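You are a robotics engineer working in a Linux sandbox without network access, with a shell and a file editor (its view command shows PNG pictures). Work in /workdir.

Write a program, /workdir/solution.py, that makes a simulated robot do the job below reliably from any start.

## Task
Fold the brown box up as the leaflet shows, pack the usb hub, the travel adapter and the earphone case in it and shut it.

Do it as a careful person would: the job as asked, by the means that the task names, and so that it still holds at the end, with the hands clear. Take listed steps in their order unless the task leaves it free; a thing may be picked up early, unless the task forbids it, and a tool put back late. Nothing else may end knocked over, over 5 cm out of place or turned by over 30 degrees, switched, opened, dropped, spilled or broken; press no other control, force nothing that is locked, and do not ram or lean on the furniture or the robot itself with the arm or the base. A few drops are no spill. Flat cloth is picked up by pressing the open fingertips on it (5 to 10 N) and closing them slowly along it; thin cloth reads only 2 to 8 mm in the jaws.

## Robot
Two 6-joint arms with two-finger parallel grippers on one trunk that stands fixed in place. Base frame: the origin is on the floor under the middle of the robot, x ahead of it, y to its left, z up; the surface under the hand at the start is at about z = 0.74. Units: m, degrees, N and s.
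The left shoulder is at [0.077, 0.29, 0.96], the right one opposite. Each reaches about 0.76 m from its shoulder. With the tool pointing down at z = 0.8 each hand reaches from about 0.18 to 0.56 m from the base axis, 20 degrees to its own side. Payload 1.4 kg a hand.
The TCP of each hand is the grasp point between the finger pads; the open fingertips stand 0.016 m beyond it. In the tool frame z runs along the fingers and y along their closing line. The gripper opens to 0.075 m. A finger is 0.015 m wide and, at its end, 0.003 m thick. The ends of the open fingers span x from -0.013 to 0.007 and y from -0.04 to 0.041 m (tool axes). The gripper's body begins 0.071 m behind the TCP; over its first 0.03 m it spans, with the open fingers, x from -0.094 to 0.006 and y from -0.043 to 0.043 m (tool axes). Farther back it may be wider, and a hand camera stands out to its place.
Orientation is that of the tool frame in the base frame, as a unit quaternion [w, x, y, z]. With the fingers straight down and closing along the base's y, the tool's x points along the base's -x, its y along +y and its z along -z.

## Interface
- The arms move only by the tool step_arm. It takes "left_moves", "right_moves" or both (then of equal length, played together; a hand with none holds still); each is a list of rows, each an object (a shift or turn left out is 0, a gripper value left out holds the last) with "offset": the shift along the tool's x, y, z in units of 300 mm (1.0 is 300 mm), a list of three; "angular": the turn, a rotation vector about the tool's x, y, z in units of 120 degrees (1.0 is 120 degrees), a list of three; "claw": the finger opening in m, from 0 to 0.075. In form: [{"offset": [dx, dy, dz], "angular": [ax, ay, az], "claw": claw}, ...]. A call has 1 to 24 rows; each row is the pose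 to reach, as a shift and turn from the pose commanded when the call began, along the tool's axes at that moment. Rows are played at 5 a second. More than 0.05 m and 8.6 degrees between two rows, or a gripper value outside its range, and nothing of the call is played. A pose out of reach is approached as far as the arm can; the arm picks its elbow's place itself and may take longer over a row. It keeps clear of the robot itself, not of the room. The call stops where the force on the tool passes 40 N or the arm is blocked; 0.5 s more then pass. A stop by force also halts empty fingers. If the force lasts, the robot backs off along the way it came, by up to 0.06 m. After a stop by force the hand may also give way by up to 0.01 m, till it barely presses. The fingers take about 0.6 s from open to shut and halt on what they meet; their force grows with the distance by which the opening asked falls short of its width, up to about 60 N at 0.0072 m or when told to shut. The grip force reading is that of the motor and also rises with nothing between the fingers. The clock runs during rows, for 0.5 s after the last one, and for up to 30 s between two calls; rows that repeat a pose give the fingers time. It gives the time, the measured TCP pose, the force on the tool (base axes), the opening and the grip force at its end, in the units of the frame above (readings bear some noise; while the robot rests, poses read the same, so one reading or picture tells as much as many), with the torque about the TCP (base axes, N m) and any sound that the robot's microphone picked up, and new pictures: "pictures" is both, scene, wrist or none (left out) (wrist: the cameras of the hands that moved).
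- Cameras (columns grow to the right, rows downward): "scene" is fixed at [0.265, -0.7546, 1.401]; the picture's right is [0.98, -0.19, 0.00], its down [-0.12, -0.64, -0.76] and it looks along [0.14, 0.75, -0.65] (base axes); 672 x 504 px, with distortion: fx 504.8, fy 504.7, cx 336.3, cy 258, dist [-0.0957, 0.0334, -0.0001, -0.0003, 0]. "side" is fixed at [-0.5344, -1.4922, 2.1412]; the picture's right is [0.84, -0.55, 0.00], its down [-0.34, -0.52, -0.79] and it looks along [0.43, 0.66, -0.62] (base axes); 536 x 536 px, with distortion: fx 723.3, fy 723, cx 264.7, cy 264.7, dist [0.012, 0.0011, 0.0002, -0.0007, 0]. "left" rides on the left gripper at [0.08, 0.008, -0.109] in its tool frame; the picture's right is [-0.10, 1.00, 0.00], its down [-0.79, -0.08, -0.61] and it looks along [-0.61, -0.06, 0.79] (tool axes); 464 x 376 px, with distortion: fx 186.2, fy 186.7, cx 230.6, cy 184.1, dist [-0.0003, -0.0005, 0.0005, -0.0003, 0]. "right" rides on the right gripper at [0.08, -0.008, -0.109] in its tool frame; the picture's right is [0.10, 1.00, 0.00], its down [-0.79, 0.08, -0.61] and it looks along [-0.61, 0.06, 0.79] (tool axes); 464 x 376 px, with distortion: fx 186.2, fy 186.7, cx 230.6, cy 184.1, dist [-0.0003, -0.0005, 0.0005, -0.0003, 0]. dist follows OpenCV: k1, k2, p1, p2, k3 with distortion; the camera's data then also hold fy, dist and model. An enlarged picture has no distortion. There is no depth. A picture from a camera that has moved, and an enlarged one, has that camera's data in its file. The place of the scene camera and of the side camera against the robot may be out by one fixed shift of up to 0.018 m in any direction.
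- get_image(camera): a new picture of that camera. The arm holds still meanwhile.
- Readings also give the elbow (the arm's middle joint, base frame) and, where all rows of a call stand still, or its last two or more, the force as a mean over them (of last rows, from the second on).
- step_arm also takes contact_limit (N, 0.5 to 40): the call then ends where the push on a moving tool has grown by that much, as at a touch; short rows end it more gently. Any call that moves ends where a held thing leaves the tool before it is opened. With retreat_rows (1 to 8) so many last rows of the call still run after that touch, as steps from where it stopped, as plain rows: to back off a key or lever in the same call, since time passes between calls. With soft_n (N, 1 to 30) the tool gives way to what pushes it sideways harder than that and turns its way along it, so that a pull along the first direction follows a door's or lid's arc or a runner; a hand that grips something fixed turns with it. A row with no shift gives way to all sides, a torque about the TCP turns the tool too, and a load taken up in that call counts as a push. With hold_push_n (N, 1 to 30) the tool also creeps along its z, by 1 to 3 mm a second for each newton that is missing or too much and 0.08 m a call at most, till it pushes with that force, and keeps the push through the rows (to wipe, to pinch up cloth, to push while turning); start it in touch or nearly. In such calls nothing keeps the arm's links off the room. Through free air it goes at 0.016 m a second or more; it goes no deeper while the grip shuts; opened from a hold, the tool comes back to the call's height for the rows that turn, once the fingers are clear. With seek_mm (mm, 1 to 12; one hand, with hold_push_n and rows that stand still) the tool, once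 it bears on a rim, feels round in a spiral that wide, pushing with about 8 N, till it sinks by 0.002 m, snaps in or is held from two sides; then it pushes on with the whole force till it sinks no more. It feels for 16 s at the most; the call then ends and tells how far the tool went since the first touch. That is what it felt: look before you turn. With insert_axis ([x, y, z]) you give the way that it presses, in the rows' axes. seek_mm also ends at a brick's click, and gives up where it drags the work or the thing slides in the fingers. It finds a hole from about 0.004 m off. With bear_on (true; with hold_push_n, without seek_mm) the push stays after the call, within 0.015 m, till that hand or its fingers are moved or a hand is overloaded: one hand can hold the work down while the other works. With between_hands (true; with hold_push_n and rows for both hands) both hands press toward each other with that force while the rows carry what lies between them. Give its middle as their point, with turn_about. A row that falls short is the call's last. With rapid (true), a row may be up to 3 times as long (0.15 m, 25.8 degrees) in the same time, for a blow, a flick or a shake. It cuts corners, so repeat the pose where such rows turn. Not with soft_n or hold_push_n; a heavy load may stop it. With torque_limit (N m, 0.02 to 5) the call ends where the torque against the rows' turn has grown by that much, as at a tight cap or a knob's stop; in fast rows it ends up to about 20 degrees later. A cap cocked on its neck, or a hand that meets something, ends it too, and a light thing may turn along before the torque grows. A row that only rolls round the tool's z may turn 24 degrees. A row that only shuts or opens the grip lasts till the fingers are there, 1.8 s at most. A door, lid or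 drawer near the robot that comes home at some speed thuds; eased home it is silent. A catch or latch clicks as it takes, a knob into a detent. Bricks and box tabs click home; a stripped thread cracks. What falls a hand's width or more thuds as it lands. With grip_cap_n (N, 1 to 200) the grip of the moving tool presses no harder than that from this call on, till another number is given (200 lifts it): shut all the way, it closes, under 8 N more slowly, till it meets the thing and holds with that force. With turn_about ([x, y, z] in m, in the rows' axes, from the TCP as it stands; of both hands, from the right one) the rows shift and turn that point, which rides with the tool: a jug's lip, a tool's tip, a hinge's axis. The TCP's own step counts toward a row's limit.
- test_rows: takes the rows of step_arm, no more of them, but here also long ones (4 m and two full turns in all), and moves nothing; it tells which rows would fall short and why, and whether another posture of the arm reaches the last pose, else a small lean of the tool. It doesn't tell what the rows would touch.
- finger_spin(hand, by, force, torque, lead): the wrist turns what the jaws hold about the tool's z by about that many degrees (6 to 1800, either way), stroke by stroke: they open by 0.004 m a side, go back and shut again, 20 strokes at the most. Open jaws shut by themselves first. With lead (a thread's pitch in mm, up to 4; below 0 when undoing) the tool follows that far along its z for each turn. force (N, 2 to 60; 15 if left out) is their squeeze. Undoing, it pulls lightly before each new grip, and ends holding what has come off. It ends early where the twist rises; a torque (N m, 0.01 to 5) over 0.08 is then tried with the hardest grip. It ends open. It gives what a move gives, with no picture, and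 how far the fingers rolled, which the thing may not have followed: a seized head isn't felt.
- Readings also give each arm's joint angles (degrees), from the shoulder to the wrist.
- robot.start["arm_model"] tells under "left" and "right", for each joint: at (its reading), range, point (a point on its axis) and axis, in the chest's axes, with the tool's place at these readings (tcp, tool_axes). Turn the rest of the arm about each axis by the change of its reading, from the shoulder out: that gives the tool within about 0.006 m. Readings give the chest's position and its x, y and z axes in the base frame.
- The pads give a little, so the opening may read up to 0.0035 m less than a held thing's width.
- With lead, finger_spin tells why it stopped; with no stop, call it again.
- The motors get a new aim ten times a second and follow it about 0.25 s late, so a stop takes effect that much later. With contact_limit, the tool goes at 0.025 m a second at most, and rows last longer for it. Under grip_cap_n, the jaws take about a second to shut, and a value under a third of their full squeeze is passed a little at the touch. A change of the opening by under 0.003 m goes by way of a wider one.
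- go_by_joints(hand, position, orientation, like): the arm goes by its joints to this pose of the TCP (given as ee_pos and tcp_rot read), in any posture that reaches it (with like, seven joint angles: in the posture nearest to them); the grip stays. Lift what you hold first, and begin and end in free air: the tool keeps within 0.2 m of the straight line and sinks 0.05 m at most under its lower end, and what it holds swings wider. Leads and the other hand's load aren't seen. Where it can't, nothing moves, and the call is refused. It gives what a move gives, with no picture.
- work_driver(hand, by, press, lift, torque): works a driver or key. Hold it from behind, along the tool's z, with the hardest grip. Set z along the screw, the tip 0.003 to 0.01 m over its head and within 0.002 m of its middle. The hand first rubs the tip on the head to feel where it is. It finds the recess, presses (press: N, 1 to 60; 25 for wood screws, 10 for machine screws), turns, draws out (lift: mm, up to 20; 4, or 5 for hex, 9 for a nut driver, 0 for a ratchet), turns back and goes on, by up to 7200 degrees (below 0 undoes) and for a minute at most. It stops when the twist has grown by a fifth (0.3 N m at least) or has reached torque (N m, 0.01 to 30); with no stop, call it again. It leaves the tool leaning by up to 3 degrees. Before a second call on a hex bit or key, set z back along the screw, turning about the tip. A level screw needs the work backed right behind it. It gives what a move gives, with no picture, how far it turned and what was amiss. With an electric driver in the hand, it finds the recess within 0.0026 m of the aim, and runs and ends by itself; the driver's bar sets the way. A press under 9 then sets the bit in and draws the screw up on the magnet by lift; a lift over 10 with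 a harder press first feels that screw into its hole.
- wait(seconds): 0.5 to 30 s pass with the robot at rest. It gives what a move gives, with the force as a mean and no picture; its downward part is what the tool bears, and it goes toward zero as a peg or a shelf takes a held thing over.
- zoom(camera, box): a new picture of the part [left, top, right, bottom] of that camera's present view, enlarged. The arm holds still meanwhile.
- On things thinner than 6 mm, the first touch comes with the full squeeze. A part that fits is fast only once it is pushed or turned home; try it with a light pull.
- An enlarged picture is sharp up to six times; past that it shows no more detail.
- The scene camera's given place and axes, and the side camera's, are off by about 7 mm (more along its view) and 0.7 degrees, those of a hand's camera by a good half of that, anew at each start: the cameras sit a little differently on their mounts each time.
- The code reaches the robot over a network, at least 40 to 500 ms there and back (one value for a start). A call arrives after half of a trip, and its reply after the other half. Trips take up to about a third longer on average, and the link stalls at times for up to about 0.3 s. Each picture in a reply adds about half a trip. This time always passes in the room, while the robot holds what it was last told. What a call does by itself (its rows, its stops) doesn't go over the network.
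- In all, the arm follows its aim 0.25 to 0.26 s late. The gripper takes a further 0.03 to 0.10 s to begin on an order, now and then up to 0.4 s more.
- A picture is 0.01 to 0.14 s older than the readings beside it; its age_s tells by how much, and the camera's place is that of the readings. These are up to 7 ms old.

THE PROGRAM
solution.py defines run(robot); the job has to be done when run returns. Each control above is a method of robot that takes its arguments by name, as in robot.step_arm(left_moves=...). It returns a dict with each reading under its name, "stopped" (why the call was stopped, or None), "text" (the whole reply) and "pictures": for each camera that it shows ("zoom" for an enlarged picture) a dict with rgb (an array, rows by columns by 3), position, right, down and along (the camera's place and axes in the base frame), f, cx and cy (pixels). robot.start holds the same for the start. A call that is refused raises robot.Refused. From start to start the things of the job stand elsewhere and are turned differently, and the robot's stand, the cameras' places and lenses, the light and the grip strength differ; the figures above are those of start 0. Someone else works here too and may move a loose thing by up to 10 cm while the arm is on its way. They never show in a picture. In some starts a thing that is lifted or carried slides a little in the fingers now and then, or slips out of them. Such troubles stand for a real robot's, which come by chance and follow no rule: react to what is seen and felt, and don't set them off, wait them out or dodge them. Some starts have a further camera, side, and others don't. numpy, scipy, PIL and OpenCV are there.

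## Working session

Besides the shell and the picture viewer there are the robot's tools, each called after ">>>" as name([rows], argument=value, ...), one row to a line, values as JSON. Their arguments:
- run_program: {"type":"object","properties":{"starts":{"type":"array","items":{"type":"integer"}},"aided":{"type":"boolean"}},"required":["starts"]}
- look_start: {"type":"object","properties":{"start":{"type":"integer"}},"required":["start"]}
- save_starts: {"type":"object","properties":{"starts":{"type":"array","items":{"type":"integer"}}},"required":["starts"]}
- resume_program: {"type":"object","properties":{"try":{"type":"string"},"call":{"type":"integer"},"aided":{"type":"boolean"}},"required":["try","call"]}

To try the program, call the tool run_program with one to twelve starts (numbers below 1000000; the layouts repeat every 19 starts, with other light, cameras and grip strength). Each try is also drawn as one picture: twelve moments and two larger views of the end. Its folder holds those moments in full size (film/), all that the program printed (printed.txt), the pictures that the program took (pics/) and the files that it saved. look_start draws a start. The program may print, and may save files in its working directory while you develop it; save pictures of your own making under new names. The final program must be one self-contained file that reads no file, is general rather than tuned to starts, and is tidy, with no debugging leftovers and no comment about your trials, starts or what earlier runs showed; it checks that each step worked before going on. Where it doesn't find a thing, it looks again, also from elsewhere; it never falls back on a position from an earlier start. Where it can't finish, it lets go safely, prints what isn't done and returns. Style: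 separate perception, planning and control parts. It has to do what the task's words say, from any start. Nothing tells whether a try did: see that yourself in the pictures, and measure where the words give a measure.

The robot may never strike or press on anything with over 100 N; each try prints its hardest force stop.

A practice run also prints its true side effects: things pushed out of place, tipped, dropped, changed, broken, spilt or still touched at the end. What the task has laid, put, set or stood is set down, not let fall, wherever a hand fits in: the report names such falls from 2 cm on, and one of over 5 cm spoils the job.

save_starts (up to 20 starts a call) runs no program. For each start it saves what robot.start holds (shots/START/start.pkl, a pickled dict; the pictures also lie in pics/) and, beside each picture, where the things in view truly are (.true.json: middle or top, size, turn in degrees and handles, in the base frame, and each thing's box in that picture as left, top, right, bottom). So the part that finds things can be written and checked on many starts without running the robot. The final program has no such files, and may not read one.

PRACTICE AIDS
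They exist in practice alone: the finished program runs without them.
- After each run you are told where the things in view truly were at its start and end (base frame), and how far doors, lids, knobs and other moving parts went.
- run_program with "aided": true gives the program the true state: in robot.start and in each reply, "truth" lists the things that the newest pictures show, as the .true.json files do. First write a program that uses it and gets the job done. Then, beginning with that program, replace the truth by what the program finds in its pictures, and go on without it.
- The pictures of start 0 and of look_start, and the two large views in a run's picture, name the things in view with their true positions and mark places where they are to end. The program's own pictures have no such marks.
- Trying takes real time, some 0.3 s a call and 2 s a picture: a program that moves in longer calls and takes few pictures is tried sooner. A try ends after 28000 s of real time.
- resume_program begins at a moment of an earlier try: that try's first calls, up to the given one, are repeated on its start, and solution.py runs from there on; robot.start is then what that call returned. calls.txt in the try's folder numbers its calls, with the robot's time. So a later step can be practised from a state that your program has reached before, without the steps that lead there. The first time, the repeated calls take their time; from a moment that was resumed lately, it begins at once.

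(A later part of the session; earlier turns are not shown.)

```bash
cd /workdir; ls; ls dev; wc -l dev/*.py; cat dev/core.py
```

```text
dev
pics
runs
sheet.py
shots
solution.py
start0
t.py
__pycache__
cal.pkl
calib.pkl
cl1.py
cl2.py
clear.pkl
clear2.pkl
clear_a.pkl
core.py
ctl.py
dbg.py
e1.py
exp.py
fold.py
geo.py
k.pkl
kin.py
lib0.py
mkcal.py
ortho.py
reach.py
spheres.pkl
t.py
t2.py
vis.py
   21 dev/cl1.py
   38 dev/cl2.py
  328 dev/core.py
   91 dev/ctl.py
   69 dev/dbg.py
   22 dev/e1.py
    8 dev/exp.py
  104 dev/fold.py
   41 dev/geo.py
   25 dev/kin.py
   54 dev/lib0.py
   31 dev/mkcal.py
   19 dev/ortho.py
   12 dev/reach.py
    7 dev/t.py
   50 dev/t2.py
   71 dev/vis.py
  991 total
import cv2
import numpy as np

HANDS = ("left", "right")
TABLE_Z = 0.74
MM = 0.001


# ---------------------------------------------------------------- geometry

def vec(*a):
    return np.array(a, float)


def unit(v):
    v = np.asarray(v, float)
    return v / np.linalg.norm(v)


def cross(a, b):
    return vec(a[1] * b[2] - a[2] * b[1], a[2] * b[0] - a[0] * b[2], a[0] * b[1] - a[1] * b[0])


def rot(v):
    """Rotation matrix of a rotation vector."""
    return cv2.Rodrigues(np.asarray(v, float))[0]


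def rotvec(R):
    """Rotation vector of a rotation matrix."""
    v = 0.5 * vec(R[2, 1] - R[1, 2], R[0, 2] - R[2, 0], R[1, 0] - R[0, 1])
    s, c = np.linalg.norm(v), 0.5 * (np.trace(R) - 1)
    if s > 1e-6:
        return v * np.arctan2(s, c) / s
    return v if c > 0 else cv2.Rodrigues(R)[0].ravel()


def rx(deg):
    return rot(vec(np.radians(deg), 0, 0))


def ry(deg):
    return rot(vec(0, np.radians(deg), 0))


def rz(deg):
    return rot(vec(0, 0, np.radians(deg)))


def nearest_rotation(M):
    u, _, v = np.linalg.svd(M)
    return u @ v


def from_quat(q):
    w, x, y, z = unit(q)
    return np.array([[1 - 2 * (y * y + z * z), 2 * (x * y - z * w), 2 * (x * z + y * w)],
                     [2 * (x * y + z * w), 1 - 2 * (x * x + z * z), 2 * (y * z - x * w)],
                     [2 * (x * z - y * w), 2 * (y * z + x * w), 1 - 2 * (x * x + y * y)]])


def to_quat(R):
    v = rotvec(R)
    a = np.linalg.norm(v)
    return [float(np.cos(a / 2))] + (v * 0.5 * np.sinc(a / 2 / np.pi)).tolist()


class Pose:
    """A rigid frame: origin p and axes R."""

    def __init__(self, p, R):
        self.p, self.R = np.asarray(p, float), R

    def __mul__(self, other):
        return Pose(self.p + self.R @ other.p, self.R @ other.R)

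    def __call__(self, points):
        return np.asarray(points, float) @ self.R.T + self.p

    def inv(self):
        return Pose(-self.R.T @ self.p, self.R.T)

    def shifted(self, d):
        return Pose(self.p + d, self.R)

    def toward(self, other, t):
        return Pose(self.p + (other.p - self.p) * t, self.R @ rot(rotvec(self.R.T @ other.R) * t))

    def gap(self, other):
        """Distance and angle (degrees) to another frame."""
        return np.linalg.norm(other.p - self.p), np.degrees(np.linalg.norm(rotvec(self.R.T @ other.R)))


DOWN = np.diag([-1.0, 1.0, -1.0])


# ---------------------------------------------------------------- arm model

JOINTS = [0, 1, 3, 4, 5, 6]
TIP = Pose(vec(0, 0, 0.016), np.eye(3))
LEAST_ELBOW = np.radians(42)
HOME_JOINTS = np.radians([25, 25, 90, 55, 90, 0])


class ArmModel:
    """Kinematics as the motors read them, and as the hand camera shows them to be."""

    # joint zeros, base shift, base tilt, sag, link lengths, camera shift, camera turn
    PRIOR = np.r_[0.02, 0.02, 0.02, 0.10, 0.05, 0.05, [0.02] * 3, [0.02] * 3,
                  0.001, 0.002, 0.006, 0.006, [0.003] * 2, [0.004] * 3, [0.006] * 3]

    def __init__(self, model, chest):
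        self.zero = np.radians(np.array(model["at"])[JOINTS])
        self.limits = np.radians(np.array(model["range"])[JOINTS])
        self.points = np.array(model["point"])[JOINTS] + chest
        self.axes = np.array([unit(a) for a in np.array(model["axis"])[JOINTS]])
        self.tool = Pose(np.array(model["tcp"]) + chest, nearest_rotation(np.array(model["tool_axes"]).T))
        self.errors = np.zeros(len(self.PRIOR))
        self.mount = None

    def chain(self, q):
        """The TCP, and each joint's point and axis."""
        R, t = np.eye(3), np.zeros(3)
        points, axes = [], []
        for a, p, d in zip(self.axes, self.points, q - self.zero):
            points.append(R @ p + t)
            axes.append(R @ a)
            R = R @ rot(a * d)
            t = points[-1] - R @ p
        return Pose(t, R) * self.tool, np.array(points), np.array(axes)

    def read_tcp(self, q):
        return self.chain(q)[0]

    def true_tcp(self, q, errors=None):
        e = self.errors if errors is None else errors
        tcp, points, axes = self.chain(q)
        centres = np.array([(points[1] + points[2]) / 2, (points[2] + points[3]) / 2, points[4],
                            tcp(vec(-0.044, 0, -0.1))])
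        weights = vec(13.7, 9.8, 6.9, 8.8)
        q = q + e[:6]
        for j in range(1, 5):
            first = min(j - 1, 3)
            lever = weights[first:] @ (centres[first:] - points[j])
            q[j] += e[11 + j] * (axes[j][1] * lever[0] - axes[j][0] * lever[1])
        tcp, points, _ = self.chain(q)
        p = tcp.p + e[16] * unit(points[2] - points[1]) + e[17] * unit(points[3] - points[2])
        tilt = rot(e[9:12])
        return Pose(self.points[0] + tilt @ (p - self.points[0]) + e[6:9], tilt @ tcp.R)

    def tip(self, q):
        return self.true_tcp(q) * TIP

    def true_mount(self, errors=None):
        e = self.errors if errors is None else errors
        return Pose(self.mount.p + e[18:21], rot(e[21:24]) @ self.mount.R)

    def camera(self, q, errors=None):
        return self.true_tcp(q, errors) * self.true_mount(errors)

    def solve(self, goal, q, forward=None, margin=0.0):
        """Joint angles near q that bring the fingertips (or another frame) to goal, and what is left over."""
        forward = forward or self.tip
        low, high = self.limits[:, 0] + margin, self.limits[:, 1] - margin
        if margin:
            low[2] = LEAST_ELBOW
        for _ in range(40):
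            now = forward(q)
            miss = np.r_[goal.p - now.p, 0.2 * rotvec(goal.R @ now.R.T)]
            if np.linalg.norm(miss) < 2e-5:
                break
            _, points, axes = self.chain(q)
            J = np.vstack([np.cross(axes, now.p - points).T, 0.2 * axes.T])
            step = np.linalg.solve(J.T @ J + 2e-5 * np.eye(6), J.T @ miss)
            q = np.clip(q + step * min(1, 0.3 / np.abs(step).max()), low, high)
        return q, np.linalg.norm(miss)


# ---------------------------------------------------------------- control

FREE = np.zeros(6)


def wrench(force, lever=(0, 0, 0)):
    """A force that acts at a lever from the middle of the fingertips."""
    return np.r_[force, cross(lever, force)]


class Trouble(Exception):
    """A step did not work."""


class Arms:
    """Moves both arms along paths of true fingertip poses, making up for the joints' friction."""

    LAG_UP = np.radians([0.60, 1.40, 1.10, 1.35, 1.35, 1.02])
    LAG_DOWN = np.radians([0.65, 1.70, 1.25, 1.45, 1.25, 1.02])
    PLAY = np.radians(0.15)
    STIFFNESS = vec(80, 80, 80, 10, 10, 10)

    def __init__(self, robot):
        self.robot, self.reply = robot, robot.start
        chest = np.round(robot.start["chest position"], 3)
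        self.model = {h: ArmModel(robot.start["arm_model"][h], chest) for h in HANDS}
        self.command = {h: self.motors(h) for h in HANDS}
        self.goal = dict(self.command)
        self.force = {h: FREE for h in HANDS}

    def motors(self, hand):
        r, m = self.reply, self.model[hand]
        read = Pose(r[hand + "_ee_pos"], from_quat(r[hand + "_tcp_rot"]))
        return m.solve(read, np.radians(np.array(r[hand + "_joint angles"])[JOINTS]), m.read_tcp)[0]

    def links(self, hand):
        """The joints' angles behind the gears' play."""
        q = self.motors(hand)
        return q - self.PLAY * np.clip((self.command[hand] - q) / (0.6 * self.LAG_UP), -1, 1)

    def tip(self, hand):
        return self.model[hand].tip(self.links(hand))

    def aim(self, hand):
        return self.model[hand].tip(self.goal[hand])

    def width(self, hand):
        return self.reply[hand + "_width"]

    def take(self, reply):
        self.reply = reply
        return reply

    def anchor(self, hand):
        """Make the commanded pose a known one."""
        q = self.motors(hand)
        tcp = self.model[hand].read_tcp(q)
        self.take(self.robot.go_by_joints(hand=hand, position=tcp.p.tolist(), orientation=to_quat(tcp.R)))
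        self.command[hand] = self.goal[hand] = q
        self.force[hand] = FREE

    def strain(self, hand, q, force):
        """How far the command has to lead the joints for the fingertips to exert this force and torque."""
        tcp, points, axes = self.model[hand].chain(q)
        return (np.cross(axes, tcp(TIP.p) - points) @ force[:3] + axes @ force[3:]) / self.STIFFNESS

    def commands(self, hand, path, forces, touching):
        at = self.goal[hand] if touching else self.links(hand)
        load = self.strain(hand, self.goal[hand], self.force[hand])
        command, out = self.command[hand] - load, []
        for q, force in zip(path, forces):
            moves = np.abs(q - at) > np.radians(0.12)
            lag = np.where(q > at, self.LAG_UP, -self.LAG_DOWN)
            if not out:
                out.append(np.where(moves, at + 0.85 * lag, command) + load)
            command, at = np.where(moves, q + lag, command), np.where(moves, q, at)
            out.append(command + self.strain(hand, q, force))
        return out

    def play(self, paths, forces, claw=None, rest=1, touching=(), **options):
        """Run joint paths, one row a point."""
        claw = claw or {}
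        todo = {h: self.commands(h, path, forces[h], h in touching or self.force[h].any()) for h, path in paths.items()}
        rows = [{h: self.command[h] for h in todo}]
        for i in range(max(map(len, todo.values())) + rest):
            a, b = rows[-1], {h: c[min(i, len(c) - 1)] for h, c in todo.items()}
            gaps = [self.model[h].read_tcp(a[h]).gap(self.model[h].read_tcp(b[h])) for h in todo]
            n = int(max(max(d / 0.044, t / 7.8) for d, t in gaps)) + 1
            rows += [{h: a[h] + (b[h] - a[h]) * (k + 1) / n for h in todo} for k in range(n)]
        for i in range(1, len(rows), 24):
            part, moves = rows[i:i + 24], {}
            for h in todo:
                back = self.model[h].read_tcp(self.command[h]).inv()
                steps = [back * self.model[h].read_tcp(row[h]) for row in part]
                moves[h + "_moves"] = [{"offset": (s.p / 0.3).tolist(),
                                        "angular": (np.degrees(rotvec(s.R)) / 120).tolist(),
                                        **({"claw": claw[h]} if h in claw else {})} for s in steps]
            reply = self.take(self.robot.step_arm(**moves, **options))
            self.command.update(part[-1])
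            if reply["stopped"] or "out of reach" in reply["text"]:
                for h in todo:
                    self.anchor(h)
                raise Trouble(reply["stopped"] or "a pose is out of reach")
        for h in paths:
            self.goal[h], self.force[h] = paths[h][-1], forces[h][-1]

    def follow(self, ways, step=0.02, turn=6.0, **options):
        """Move fingertips through lists of poses, each alone or with the force to exert there.

        The lists of two hands are played in step."""
        ways = {h: [p if isinstance(p, tuple) else (p, FREE) for p in (w if isinstance(w, list) else [w])]
                for h, w in ways.items()}
        count = max(map(len, ways.values()))
        ways = {h: [(self.aim(h), self.force[h])] + w + [w[-1]] * (count - len(w)) for h, w in ways.items()}
        paths, forces = {h: [self.goal[h]] for h in ways}, {h: [] for h in ways}
        for i in range(count):
            legs = {h: w[i] + w[i + 1] for h, w in ways.items()}
            n = 1 + int(max(max(a.gap(b)[0] / step, a.gap(b)[1] / turn, np.linalg.norm(g - f) / 3)
                            for a, f, b, g in legs.values()))
            for h, (a, f, b, g) in legs.items():
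                for t in np.arange(1, n + 1) / n:
                    q, miss = self.model[h].solve(a.toward(b, t), paths[h][-1], margin=0.05)
                    if miss > 0.004:
                        raise Trouble("a pose is out of the %s arm's reach (%d, %s, %s)" % (h, i, miss, np.degrees(q)))
                    paths[h].append(q)
                    forces[h].append(f + (g - f) * t)
        self.play({h: p[1:] for h, p in paths.items()}, forces, **options)

    def settle(self, hand, within=0.0012, tries=3):
        """Take out what friction has left of the last free move."""
        for _ in range(tries):
            if self.tip(hand).gap(self.aim(hand))[0] < within:
                return
            miss = np.clip(self.goal[hand] - self.links(hand), -0.02, 0.02)
            lag = np.where(miss > 0, self.LAG_UP, -self.LAG_DOWN)
            ahead = self.command[hand] - self.links(hand)
            command = np.where(ahead * np.sign(miss) > 0.6 * np.abs(lag), self.command[hand] + miss,
                               self.goal[hand] + 0.9 * lag)
            self.send(hand, np.where(np.abs(miss) > np.radians(0.12), command, self.command[hand]))

    def send(self, hand, command):
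        m = self.model[hand]
        s = m.read_tcp(self.command[hand]).inv() * m.read_tcp(command)
        rows = [{"offset": (s.p * k / 0.3).tolist(), "angular": (np.degrees(rotvec(s.R)) * k / 120).tolist()}
                for k in (0.5, 1, 1)]
        self.take(self.robot.step_arm(**{hand + "_moves": rows}))
        self.command[hand] = command

    def grip(self, hand, width, rows=4, **options):
        self.take(self.robot.step_arm(**{hand + "_moves": [{"claw": width}] * rows}, **options))
```

```bash
cd /workdir; cat dev/fold.py; cat dev/dbg.py; cat dev/exp.py
```

```text
from dbg import *
UP=vec(0,0,1)
OTHER={'left':'right','right':'left'}
SIGN={'left':1,'right':-1}
STIFF=1.1   # N m a radian, for each metre of crease
def moment(width,angle):
    """N mm that a crease of this width (mm) takes when first folded to this angle"""
    return STIFF*width*np.radians(np.interp(angle,[0,8,21,45,90,137,180],[0,8,15,27,46,60,70]))
class Crease:
    def __init__(s,point,out,length,width,normal=UP):
        s.H,s.u,s.n,s.L,s.W=vec(*point),vec(*out),vec(*normal),length,width; s.axis=cross(s.u,s.n)
    def turn(s,deg): return rot(s.axis*np.radians(deg))
    def along(s,deg): return s.turn(deg)@s.u
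    def face(s,deg): return s.turn(deg)@s.n
class Folder:
    verbose=False
    def __init__(s,L): s.L=L; s.a=L.a
    def P(s,p,R): return s.L.B*Pose(np.asarray(p,float)*MM,R)
    def N(s,f,at=(0,0,0)): return s.L.N(*f,at=at)
    def here(s,h):
        t=s.L.B.inv()*s.a.aim(h); return t.p/MM,t.R
    def locate(s,tag='',**k):
        s.L.view(tag=tag,**k); s.L.B=s.L.r.box(); s.L.say(tag,[])
    def rise(s,h,z=90,**k):
        p,R=s.here(h)
        if p[2]<z: s.a.follow({h:[s.P(p,R),s.P([p[0],p[1],z],R)]},step=0.025,**k)
    def park(s,h,claw=None):
        s.rise(h); s.a.follow({h:Pose(vec(.28,SIGN[h]*.27,.95),DOWN)},step=0.04,turn=7,claw={} if claw is None else {h:claw})
    def go(s,h,p,R,claw,above=90):
        s.rise(h,above)
        s.a.follow({h:[s.P([p[0],p[1],max(above,p[2])],R)]},step=0.04,turn=7,claw={h:claw},grip_cap_n=200)
        s.a.follow({h:[s.P(p,R)]},step=0.02)
    def hold(s,h,x,y,R,claw=0,force=18,z=3):
        s.go(h,(x,y,z+9),R,claw)
        s.a.follow({h:[s.P((x,y,z),R),(s.P((x,y,z-1),R),s.N((0,0,-force)))]},step=0.005)
    def drag(s,goal,spots,down=9):
        """Fingertips pressed on the card at these spots take it along to the goal."""
        a=s.a; B=s.L.B
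        for h,(x,y) in spots.items(): s.go(h,(x,y,12),B.R.T@DOWN,0)
        a.follow({h:[s.P((x,y,3),B.R.T@DOWN),(s.P((x,y,2),B.R.T@DOWN),wrench(-down*UP))] for h,(x,y) in spots.items()},step=0.005)
        want={h:a.tip(h).p+goal(vec(x,y,0)*MM)-B(vec(x,y,0)*MM) for h,(x,y) in spots.items()}
        def pose(p): return Pose(np.r_[p[:2],TABLE_Z+0.002],DOWN)
        way={}
        for h in spots:
            p=a.tip(h).p; d=want[h]-p; f=wrench(0.55*down*d/max(0.01,np.linalg.norm(d))-down*UP)
            way[h]=[(pose(p),f),(pose(want[h]),f),(pose(want[h]),wrench(-down*UP))]
        a.follow(way,step=0.012)
        print('drag',*[(want[h]-a.tip(h).p)*1000 for h in spots])
        a.follow({h:[pose(a.tip(h).p),pose(a.tip(h).p).shifted(0.06*UP)] for h in spots},step=0.02)
    def bite(s,h,c,R0,top=22,down=24):
        """One finger presses the card behind the crease; the other takes the edge and levers it up."""
        a=s.a; d=71-c.L; flat=-2.3
        def T(roll,w,z=2):
            return s.P(vec(*(c.H-d*c.u)[:2],z)+c.along(roll)*w/2,c.turn(roll)@R0)
        def F(w,f,lift=0): return s.N(UP*(-f-lift),-c.u*w/2)+s.N(UP*lift,c.u*w/2)
        p=s.L.B.inv()*T(flat,75,14); s.go(h,p.p/MM,p.R,0.075)
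        a.follow({h:[T(flat,75,3),(T(flat,75),F(0,5)),(T(flat,75),F(36,down))]},step=0.004)
        for k,roll in enumerate((13,top,top,top)):
            a.follow({h:[(T(flat,70),F(36,down))]},claw={h:0.048},rest=4,grip_cap_n=15); w=a.width(h)*1000
            a.follow({h:[(T(flat,w),F(w,down)),(T(roll,w-roll/5),F(w,down,1.5))]},turn=1.3); held=a.width(h)>(w-12)*MM and a.reply[h+'_gripper_force']>6
            print('bite %.1f %.1f'%(w,a.width(h)*1000),a.reply[h+'_gripper_force'])
            a.follow({h:[(T(roll,w),F(w,down)),(T(roll,75),F(75,down)),(T(flat,75),F(36,down))]},step=0.008,turn=5,claw={h:0.075})
            if held and k: break
        a.follow({h:[T(flat,75),T(flat,75,25).shifted(s.L.B.R@c.u*0.006)]},step=0.008)
    def sweep(s,h,c,pose,start,top,holder=None,wait=0,extra=1.0,depth=11):
        """The shut fingers push a raised panel over."""
        a=s.a; r=c.L-8
        def way(t,push=True):
            edge=c.H+c.along(t)*c.L-c.face(t)*1.5+c.u*4.5-UP*depth; edge[2]=max(edge[2],2)
            onto=c.H+c.along(t)*r-c.face(t)*3.5
            k=np.clip((t-90)/20,0,1); p=edge*(1-k)+onto*k
            f=c.face(t)*(moment(c.W,t)/r+extra*k)-c.along(t)*np.interp(t,[30,80],[3.5,0])
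            if holder is not None:
                to=vec(*holder,0)-p; f=f+c.axis*(f@c.u)*(to@c.axis)/(to@c.u)
            return (s.P(p,pose(t)),s.N(f)) if push else s.P(p+c.u*6,pose(t))
        p=s.L.B.inv()*way(start,False); s.go(h,p.p/MM+c.u*6,p.R,0)
        a.follow({h:[way(start,False)]+[way(t) for t in np.linspace(start,top,int((top-start)/10)+1)]},step=0.008)
        if wait: a.take(s.L.r.wait(seconds=wait))
        s.L.view(tag='top',at=tuple(c.H)); s.L.say('top',[h])
        a.follow({h:[way(t,False) for t in np.linspace(top,top*.55,6)]},step=0.012); s.rise(h)
    def side(s,k):
        c=Crease((k*81.5,40,1.5),(k,0,0),50,167)
        s.bite('left',c,rz(-90)@DOWN); s.rise('left',60); s.locate('bitten')
        lean=lambda t: ry(np.interp(t,[20,90,135],[-8,-5,-5]) if k<0 else 0)@rx(-22)@rz(-90)@DOWN
        p=c.H+c.u*62+UP*40; s.go('left',p,lean(0),0)
        s.hold('right',-k*55,-20,rx(30)@rz(90+20*k)@DOWN)
        s.L.mark('held')
        s.sweep('left',c,lean,14,132,holder=(-k*55,-20),wait=15)
        s.park('right'); s.locate('side')
    def ear(s,k,end):
        """k: far or near side; end: front or back"""
        h='left' if end>0 else 'right'; lean=s.L.r.truth['brown box '+('left' if k>0 else 'right')+' side']['now']
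        side=Crease((k*81.5,0,1.5),(k,0,0),50,167)
        c=Crease(side.H+side.along(lean)*32+vec(0,end*83.3,0),(0,end,0),58,46,side.face(lean))
        R=ry(-6 if k>0 else 4)@rx(-12*end)@rz(65*end)@DOWN
        def way(t,push=True):
            p=c.H+c.along(t)*38-c.face(t)*(7 if push else 16)
            return (s.P(p,R),s.N(c.face(t)*moment(46,t)/38)) if push else s.P(p,R)
        p=s.L.B.inv()*way(0,False); s.go(h,p.p/MM,R,0,above=75)
        s.a.follow({h:[way(t) for t in range(0,151,15)]},step=0.01)
        s.a.take(s.L.r.wait(seconds=5))
        s.L.hand(h,'top'); s.L.say('top',[h])
        s.a.follow({h:[way(t,False) for t in range(150,79,-14)]},step=0.012); s.rise(h,75)
        s.L.hand(h,'ear'); s.L.say('ear',[])
from core import *
import pickle,os,sys
from PIL import Image
np.set_printoptions(precision=1,suppress=True,linewidth=200)
SHORT={'right side':'Rs','left side':'Ls','right front ear':'Rfe','left front ear':'Lfe','right back ear':'Rbe','left back ear':'Lbe','front wall':'fw','wall top':'top','inner wall':'in','back wall':'bw','lid':'lid','right lid wing':'Rw','left lid wing':'Lw','lid flap':'flap'}
class Spy:
    """wraps the robot; counts calls, keeps the truth"""
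    def __init__(s,robot):
        s._r=robot; s.start=robot.start; s.Refused=robot.Refused; s.n=0; s.truth={}; s.fresh=set(); s.note(robot.start)
    def note(s,r):
        s.fresh=set()
        for t in r.get('truth',[]): s.truth[t['name']]=t; s.fresh.add(t['name'])
        for l in r['text'].split('\n'):
            if not l.startswith(('left_','right_','chest','clock','left joints','right joints','stops so','a new pic')) and 'of its own' not in l and l.strip(): print('  MSG',s.n,l[:200])
    def __getattr__(s,k):
        def f(**a):
            r=getattr(s._r,k)(**a); s.n+=1; s.note(r); return r
        return f
    def box(s):
        t=s.truth['brown box']; return Pose(t['centre'][:2]+[TABLE_Z],rz(t['yaw']-180))
    def state(s):
        t=s.truth.get('brown box')
        if t is None: return ''
        return f"box {t['centre']} {(t['yaw'])%360-180:.0f} tilt {t['tilt']} "+' '.join(f"{v}={s.truth['brown box '+k]['now']:.0f}" for k,v in SHORT.items() if 'brown box '+k in s.fresh and abs(s.truth['brown box '+k]['now'])>0.4)
class Lab:
    def __init__(s,robot,st=None,resume=None):
        s.r=Spy(robot); s.shots=[]; s.base=0
        if resume:
            d=pickle.load(open(resume,'rb')); 
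            if 'arm_model' not in robot.start: robot.start['arm_model']=d['arm_model']
            s.a=Arms(s.r); s.a.model=d['model']; s.a.command=d['command']; s.a.goal=d['goal']; s.a.force=d['force']; s.B=d['B']; s.r.n=d['n']; s.r.truth={**d['truth'],**s.r.truth}; s.cams=d['cams']
        else:
            s.a=Arms(s.r); cal=pickle.load(open('/workdir/dev/calib.pkl','rb'))
            for h in HANDS:
                s.a.model[h].errors,s.a.model[h].mount=cal[st,h]; s.a.anchor(h)
            s.B=s.r.box(); s.cams={k:{x:y for x,y in v.items() if x!='rgb'} for k,v in robot.start['pictures'].items()}
    def mark(s,name):
        pickle.dump(dict(model=s.a.model,command=s.a.command,goal=s.a.goal,force=s.a.force,B=s.B,n=s.r.n,truth=s.r.truth,cams=s.cams,arm_model=s.r.start['arm_model']),open(f'at_{s.r.n}.pkl','wb')); print('MARK',name,s.r.n)
    def P(s,x,y,z,R): return s.B*Pose(vec(x,y,z)*MM,R)
    def N(s,x,y,z,at=(0,0,0)): return wrench(s.B.R@vec(x,y,z),s.B.R@vec(*at)*MM)
    def say(s,tag='',hands=HANDS):
        o=f'[{s.r.n}] {tag}: '
        for h in hands:
            t=s.B.inv()*s.a.tip(h); g=s.B.inv()*s.a.aim(h); o+=f"{h[0]} {t.p*1000} e{(t.p-g.p)*1000} F{np.round(s.a.reply[h+'_wrist_force']).astype(int)} w{s.a.width(h)*1000:.1f} "
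        print(o+s.r.state())
    def view(s,cam='scene',at=(0,0,20),half=0.17,tag=''):
        p=s.cams[cam]; Q=s.B(vec(*at)*MM)-p['position']; z=Q@p['along']; u=p['cx']+p['f']*(Q@p['right'])/z; v=p['cy']+p['f']*(Q@p['down'])/z; w=p['f']*half/z
        W,H=2*p['cx'],2*p['cy']; u=np.clip(u,w,W-w-10); v=np.clip(v,w*.75,H-w*.75-14)
        s.keep(s.r.zoom(camera=cam,box=[float(u-w),float(v-w*.75),float(u+w),float(v+w*.75)])['pictures']['zoom']['rgb'],tag)
    def hand(s,h,tag=''): s.keep(s.r.get_image(camera=h)['pictures'][h]['rgb'],tag)
    def hz(s,h,box,tag=''): s.keep(s.r.zoom(camera=h,box=[float(b) for b in box])['pictures']['zoom']['rgb'],tag)
    def keep(s,im,tag):
        im=im.astype(np.float32); im=np.clip(255*(im/max(60,np.percentile(im,99)))**0.8,0,255).astype(np.uint8)
        im=cv2.resize(im,(500,375),interpolation=cv2.INTER_AREA); cv2.putText(im,f'{s.r.n} {tag}',(4,16),0,0.55,(255,255,0),1); s.shots.append(im)
    def done(s):
        if not s.shots: return
        c=min(4,len(s.shots)) if len(s.shots)>6 else min(3,len(s.shots)); S=s.shots+[s.shots[0]*0]*(-len(s.shots)%c)
        im=Image.fromarray(np.vstack([np.hstack(S[i:i+c]) for i in range(0,len(S),c)])); im.save('sheet.png')
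        try: im.save('/workdir/pics/last.png')
        except Exception as e: print(e)
def guarded(f):
    def run(robot):
        import traceback
        box=[]
        Image.new('RGB',(20,20)).save('/workdir/pics/last.png')
        try: f(robot,box)
        except Exception: print(traceback.format_exc()[-700:])
        for L in box: L.done()
    return run
from fold import *
@guarded
def run(robot,keep):
    L=Lab(robot,resume='/workdir/runs/034_start0/at_56.pkl'); keep.append(L); a=L.a; F=Folder(L)
    F.side(-1); L.mark('near')
    F.park('left')
    F.hold('right',0,-55,rx(30)@rz(90)@DOWN,claw=0.075); L.mark('held')
    F.ear(1,1); F.ear(-1,1); F.park('left'); F.park('right'); F.locate(); L.mark('front ears')
```

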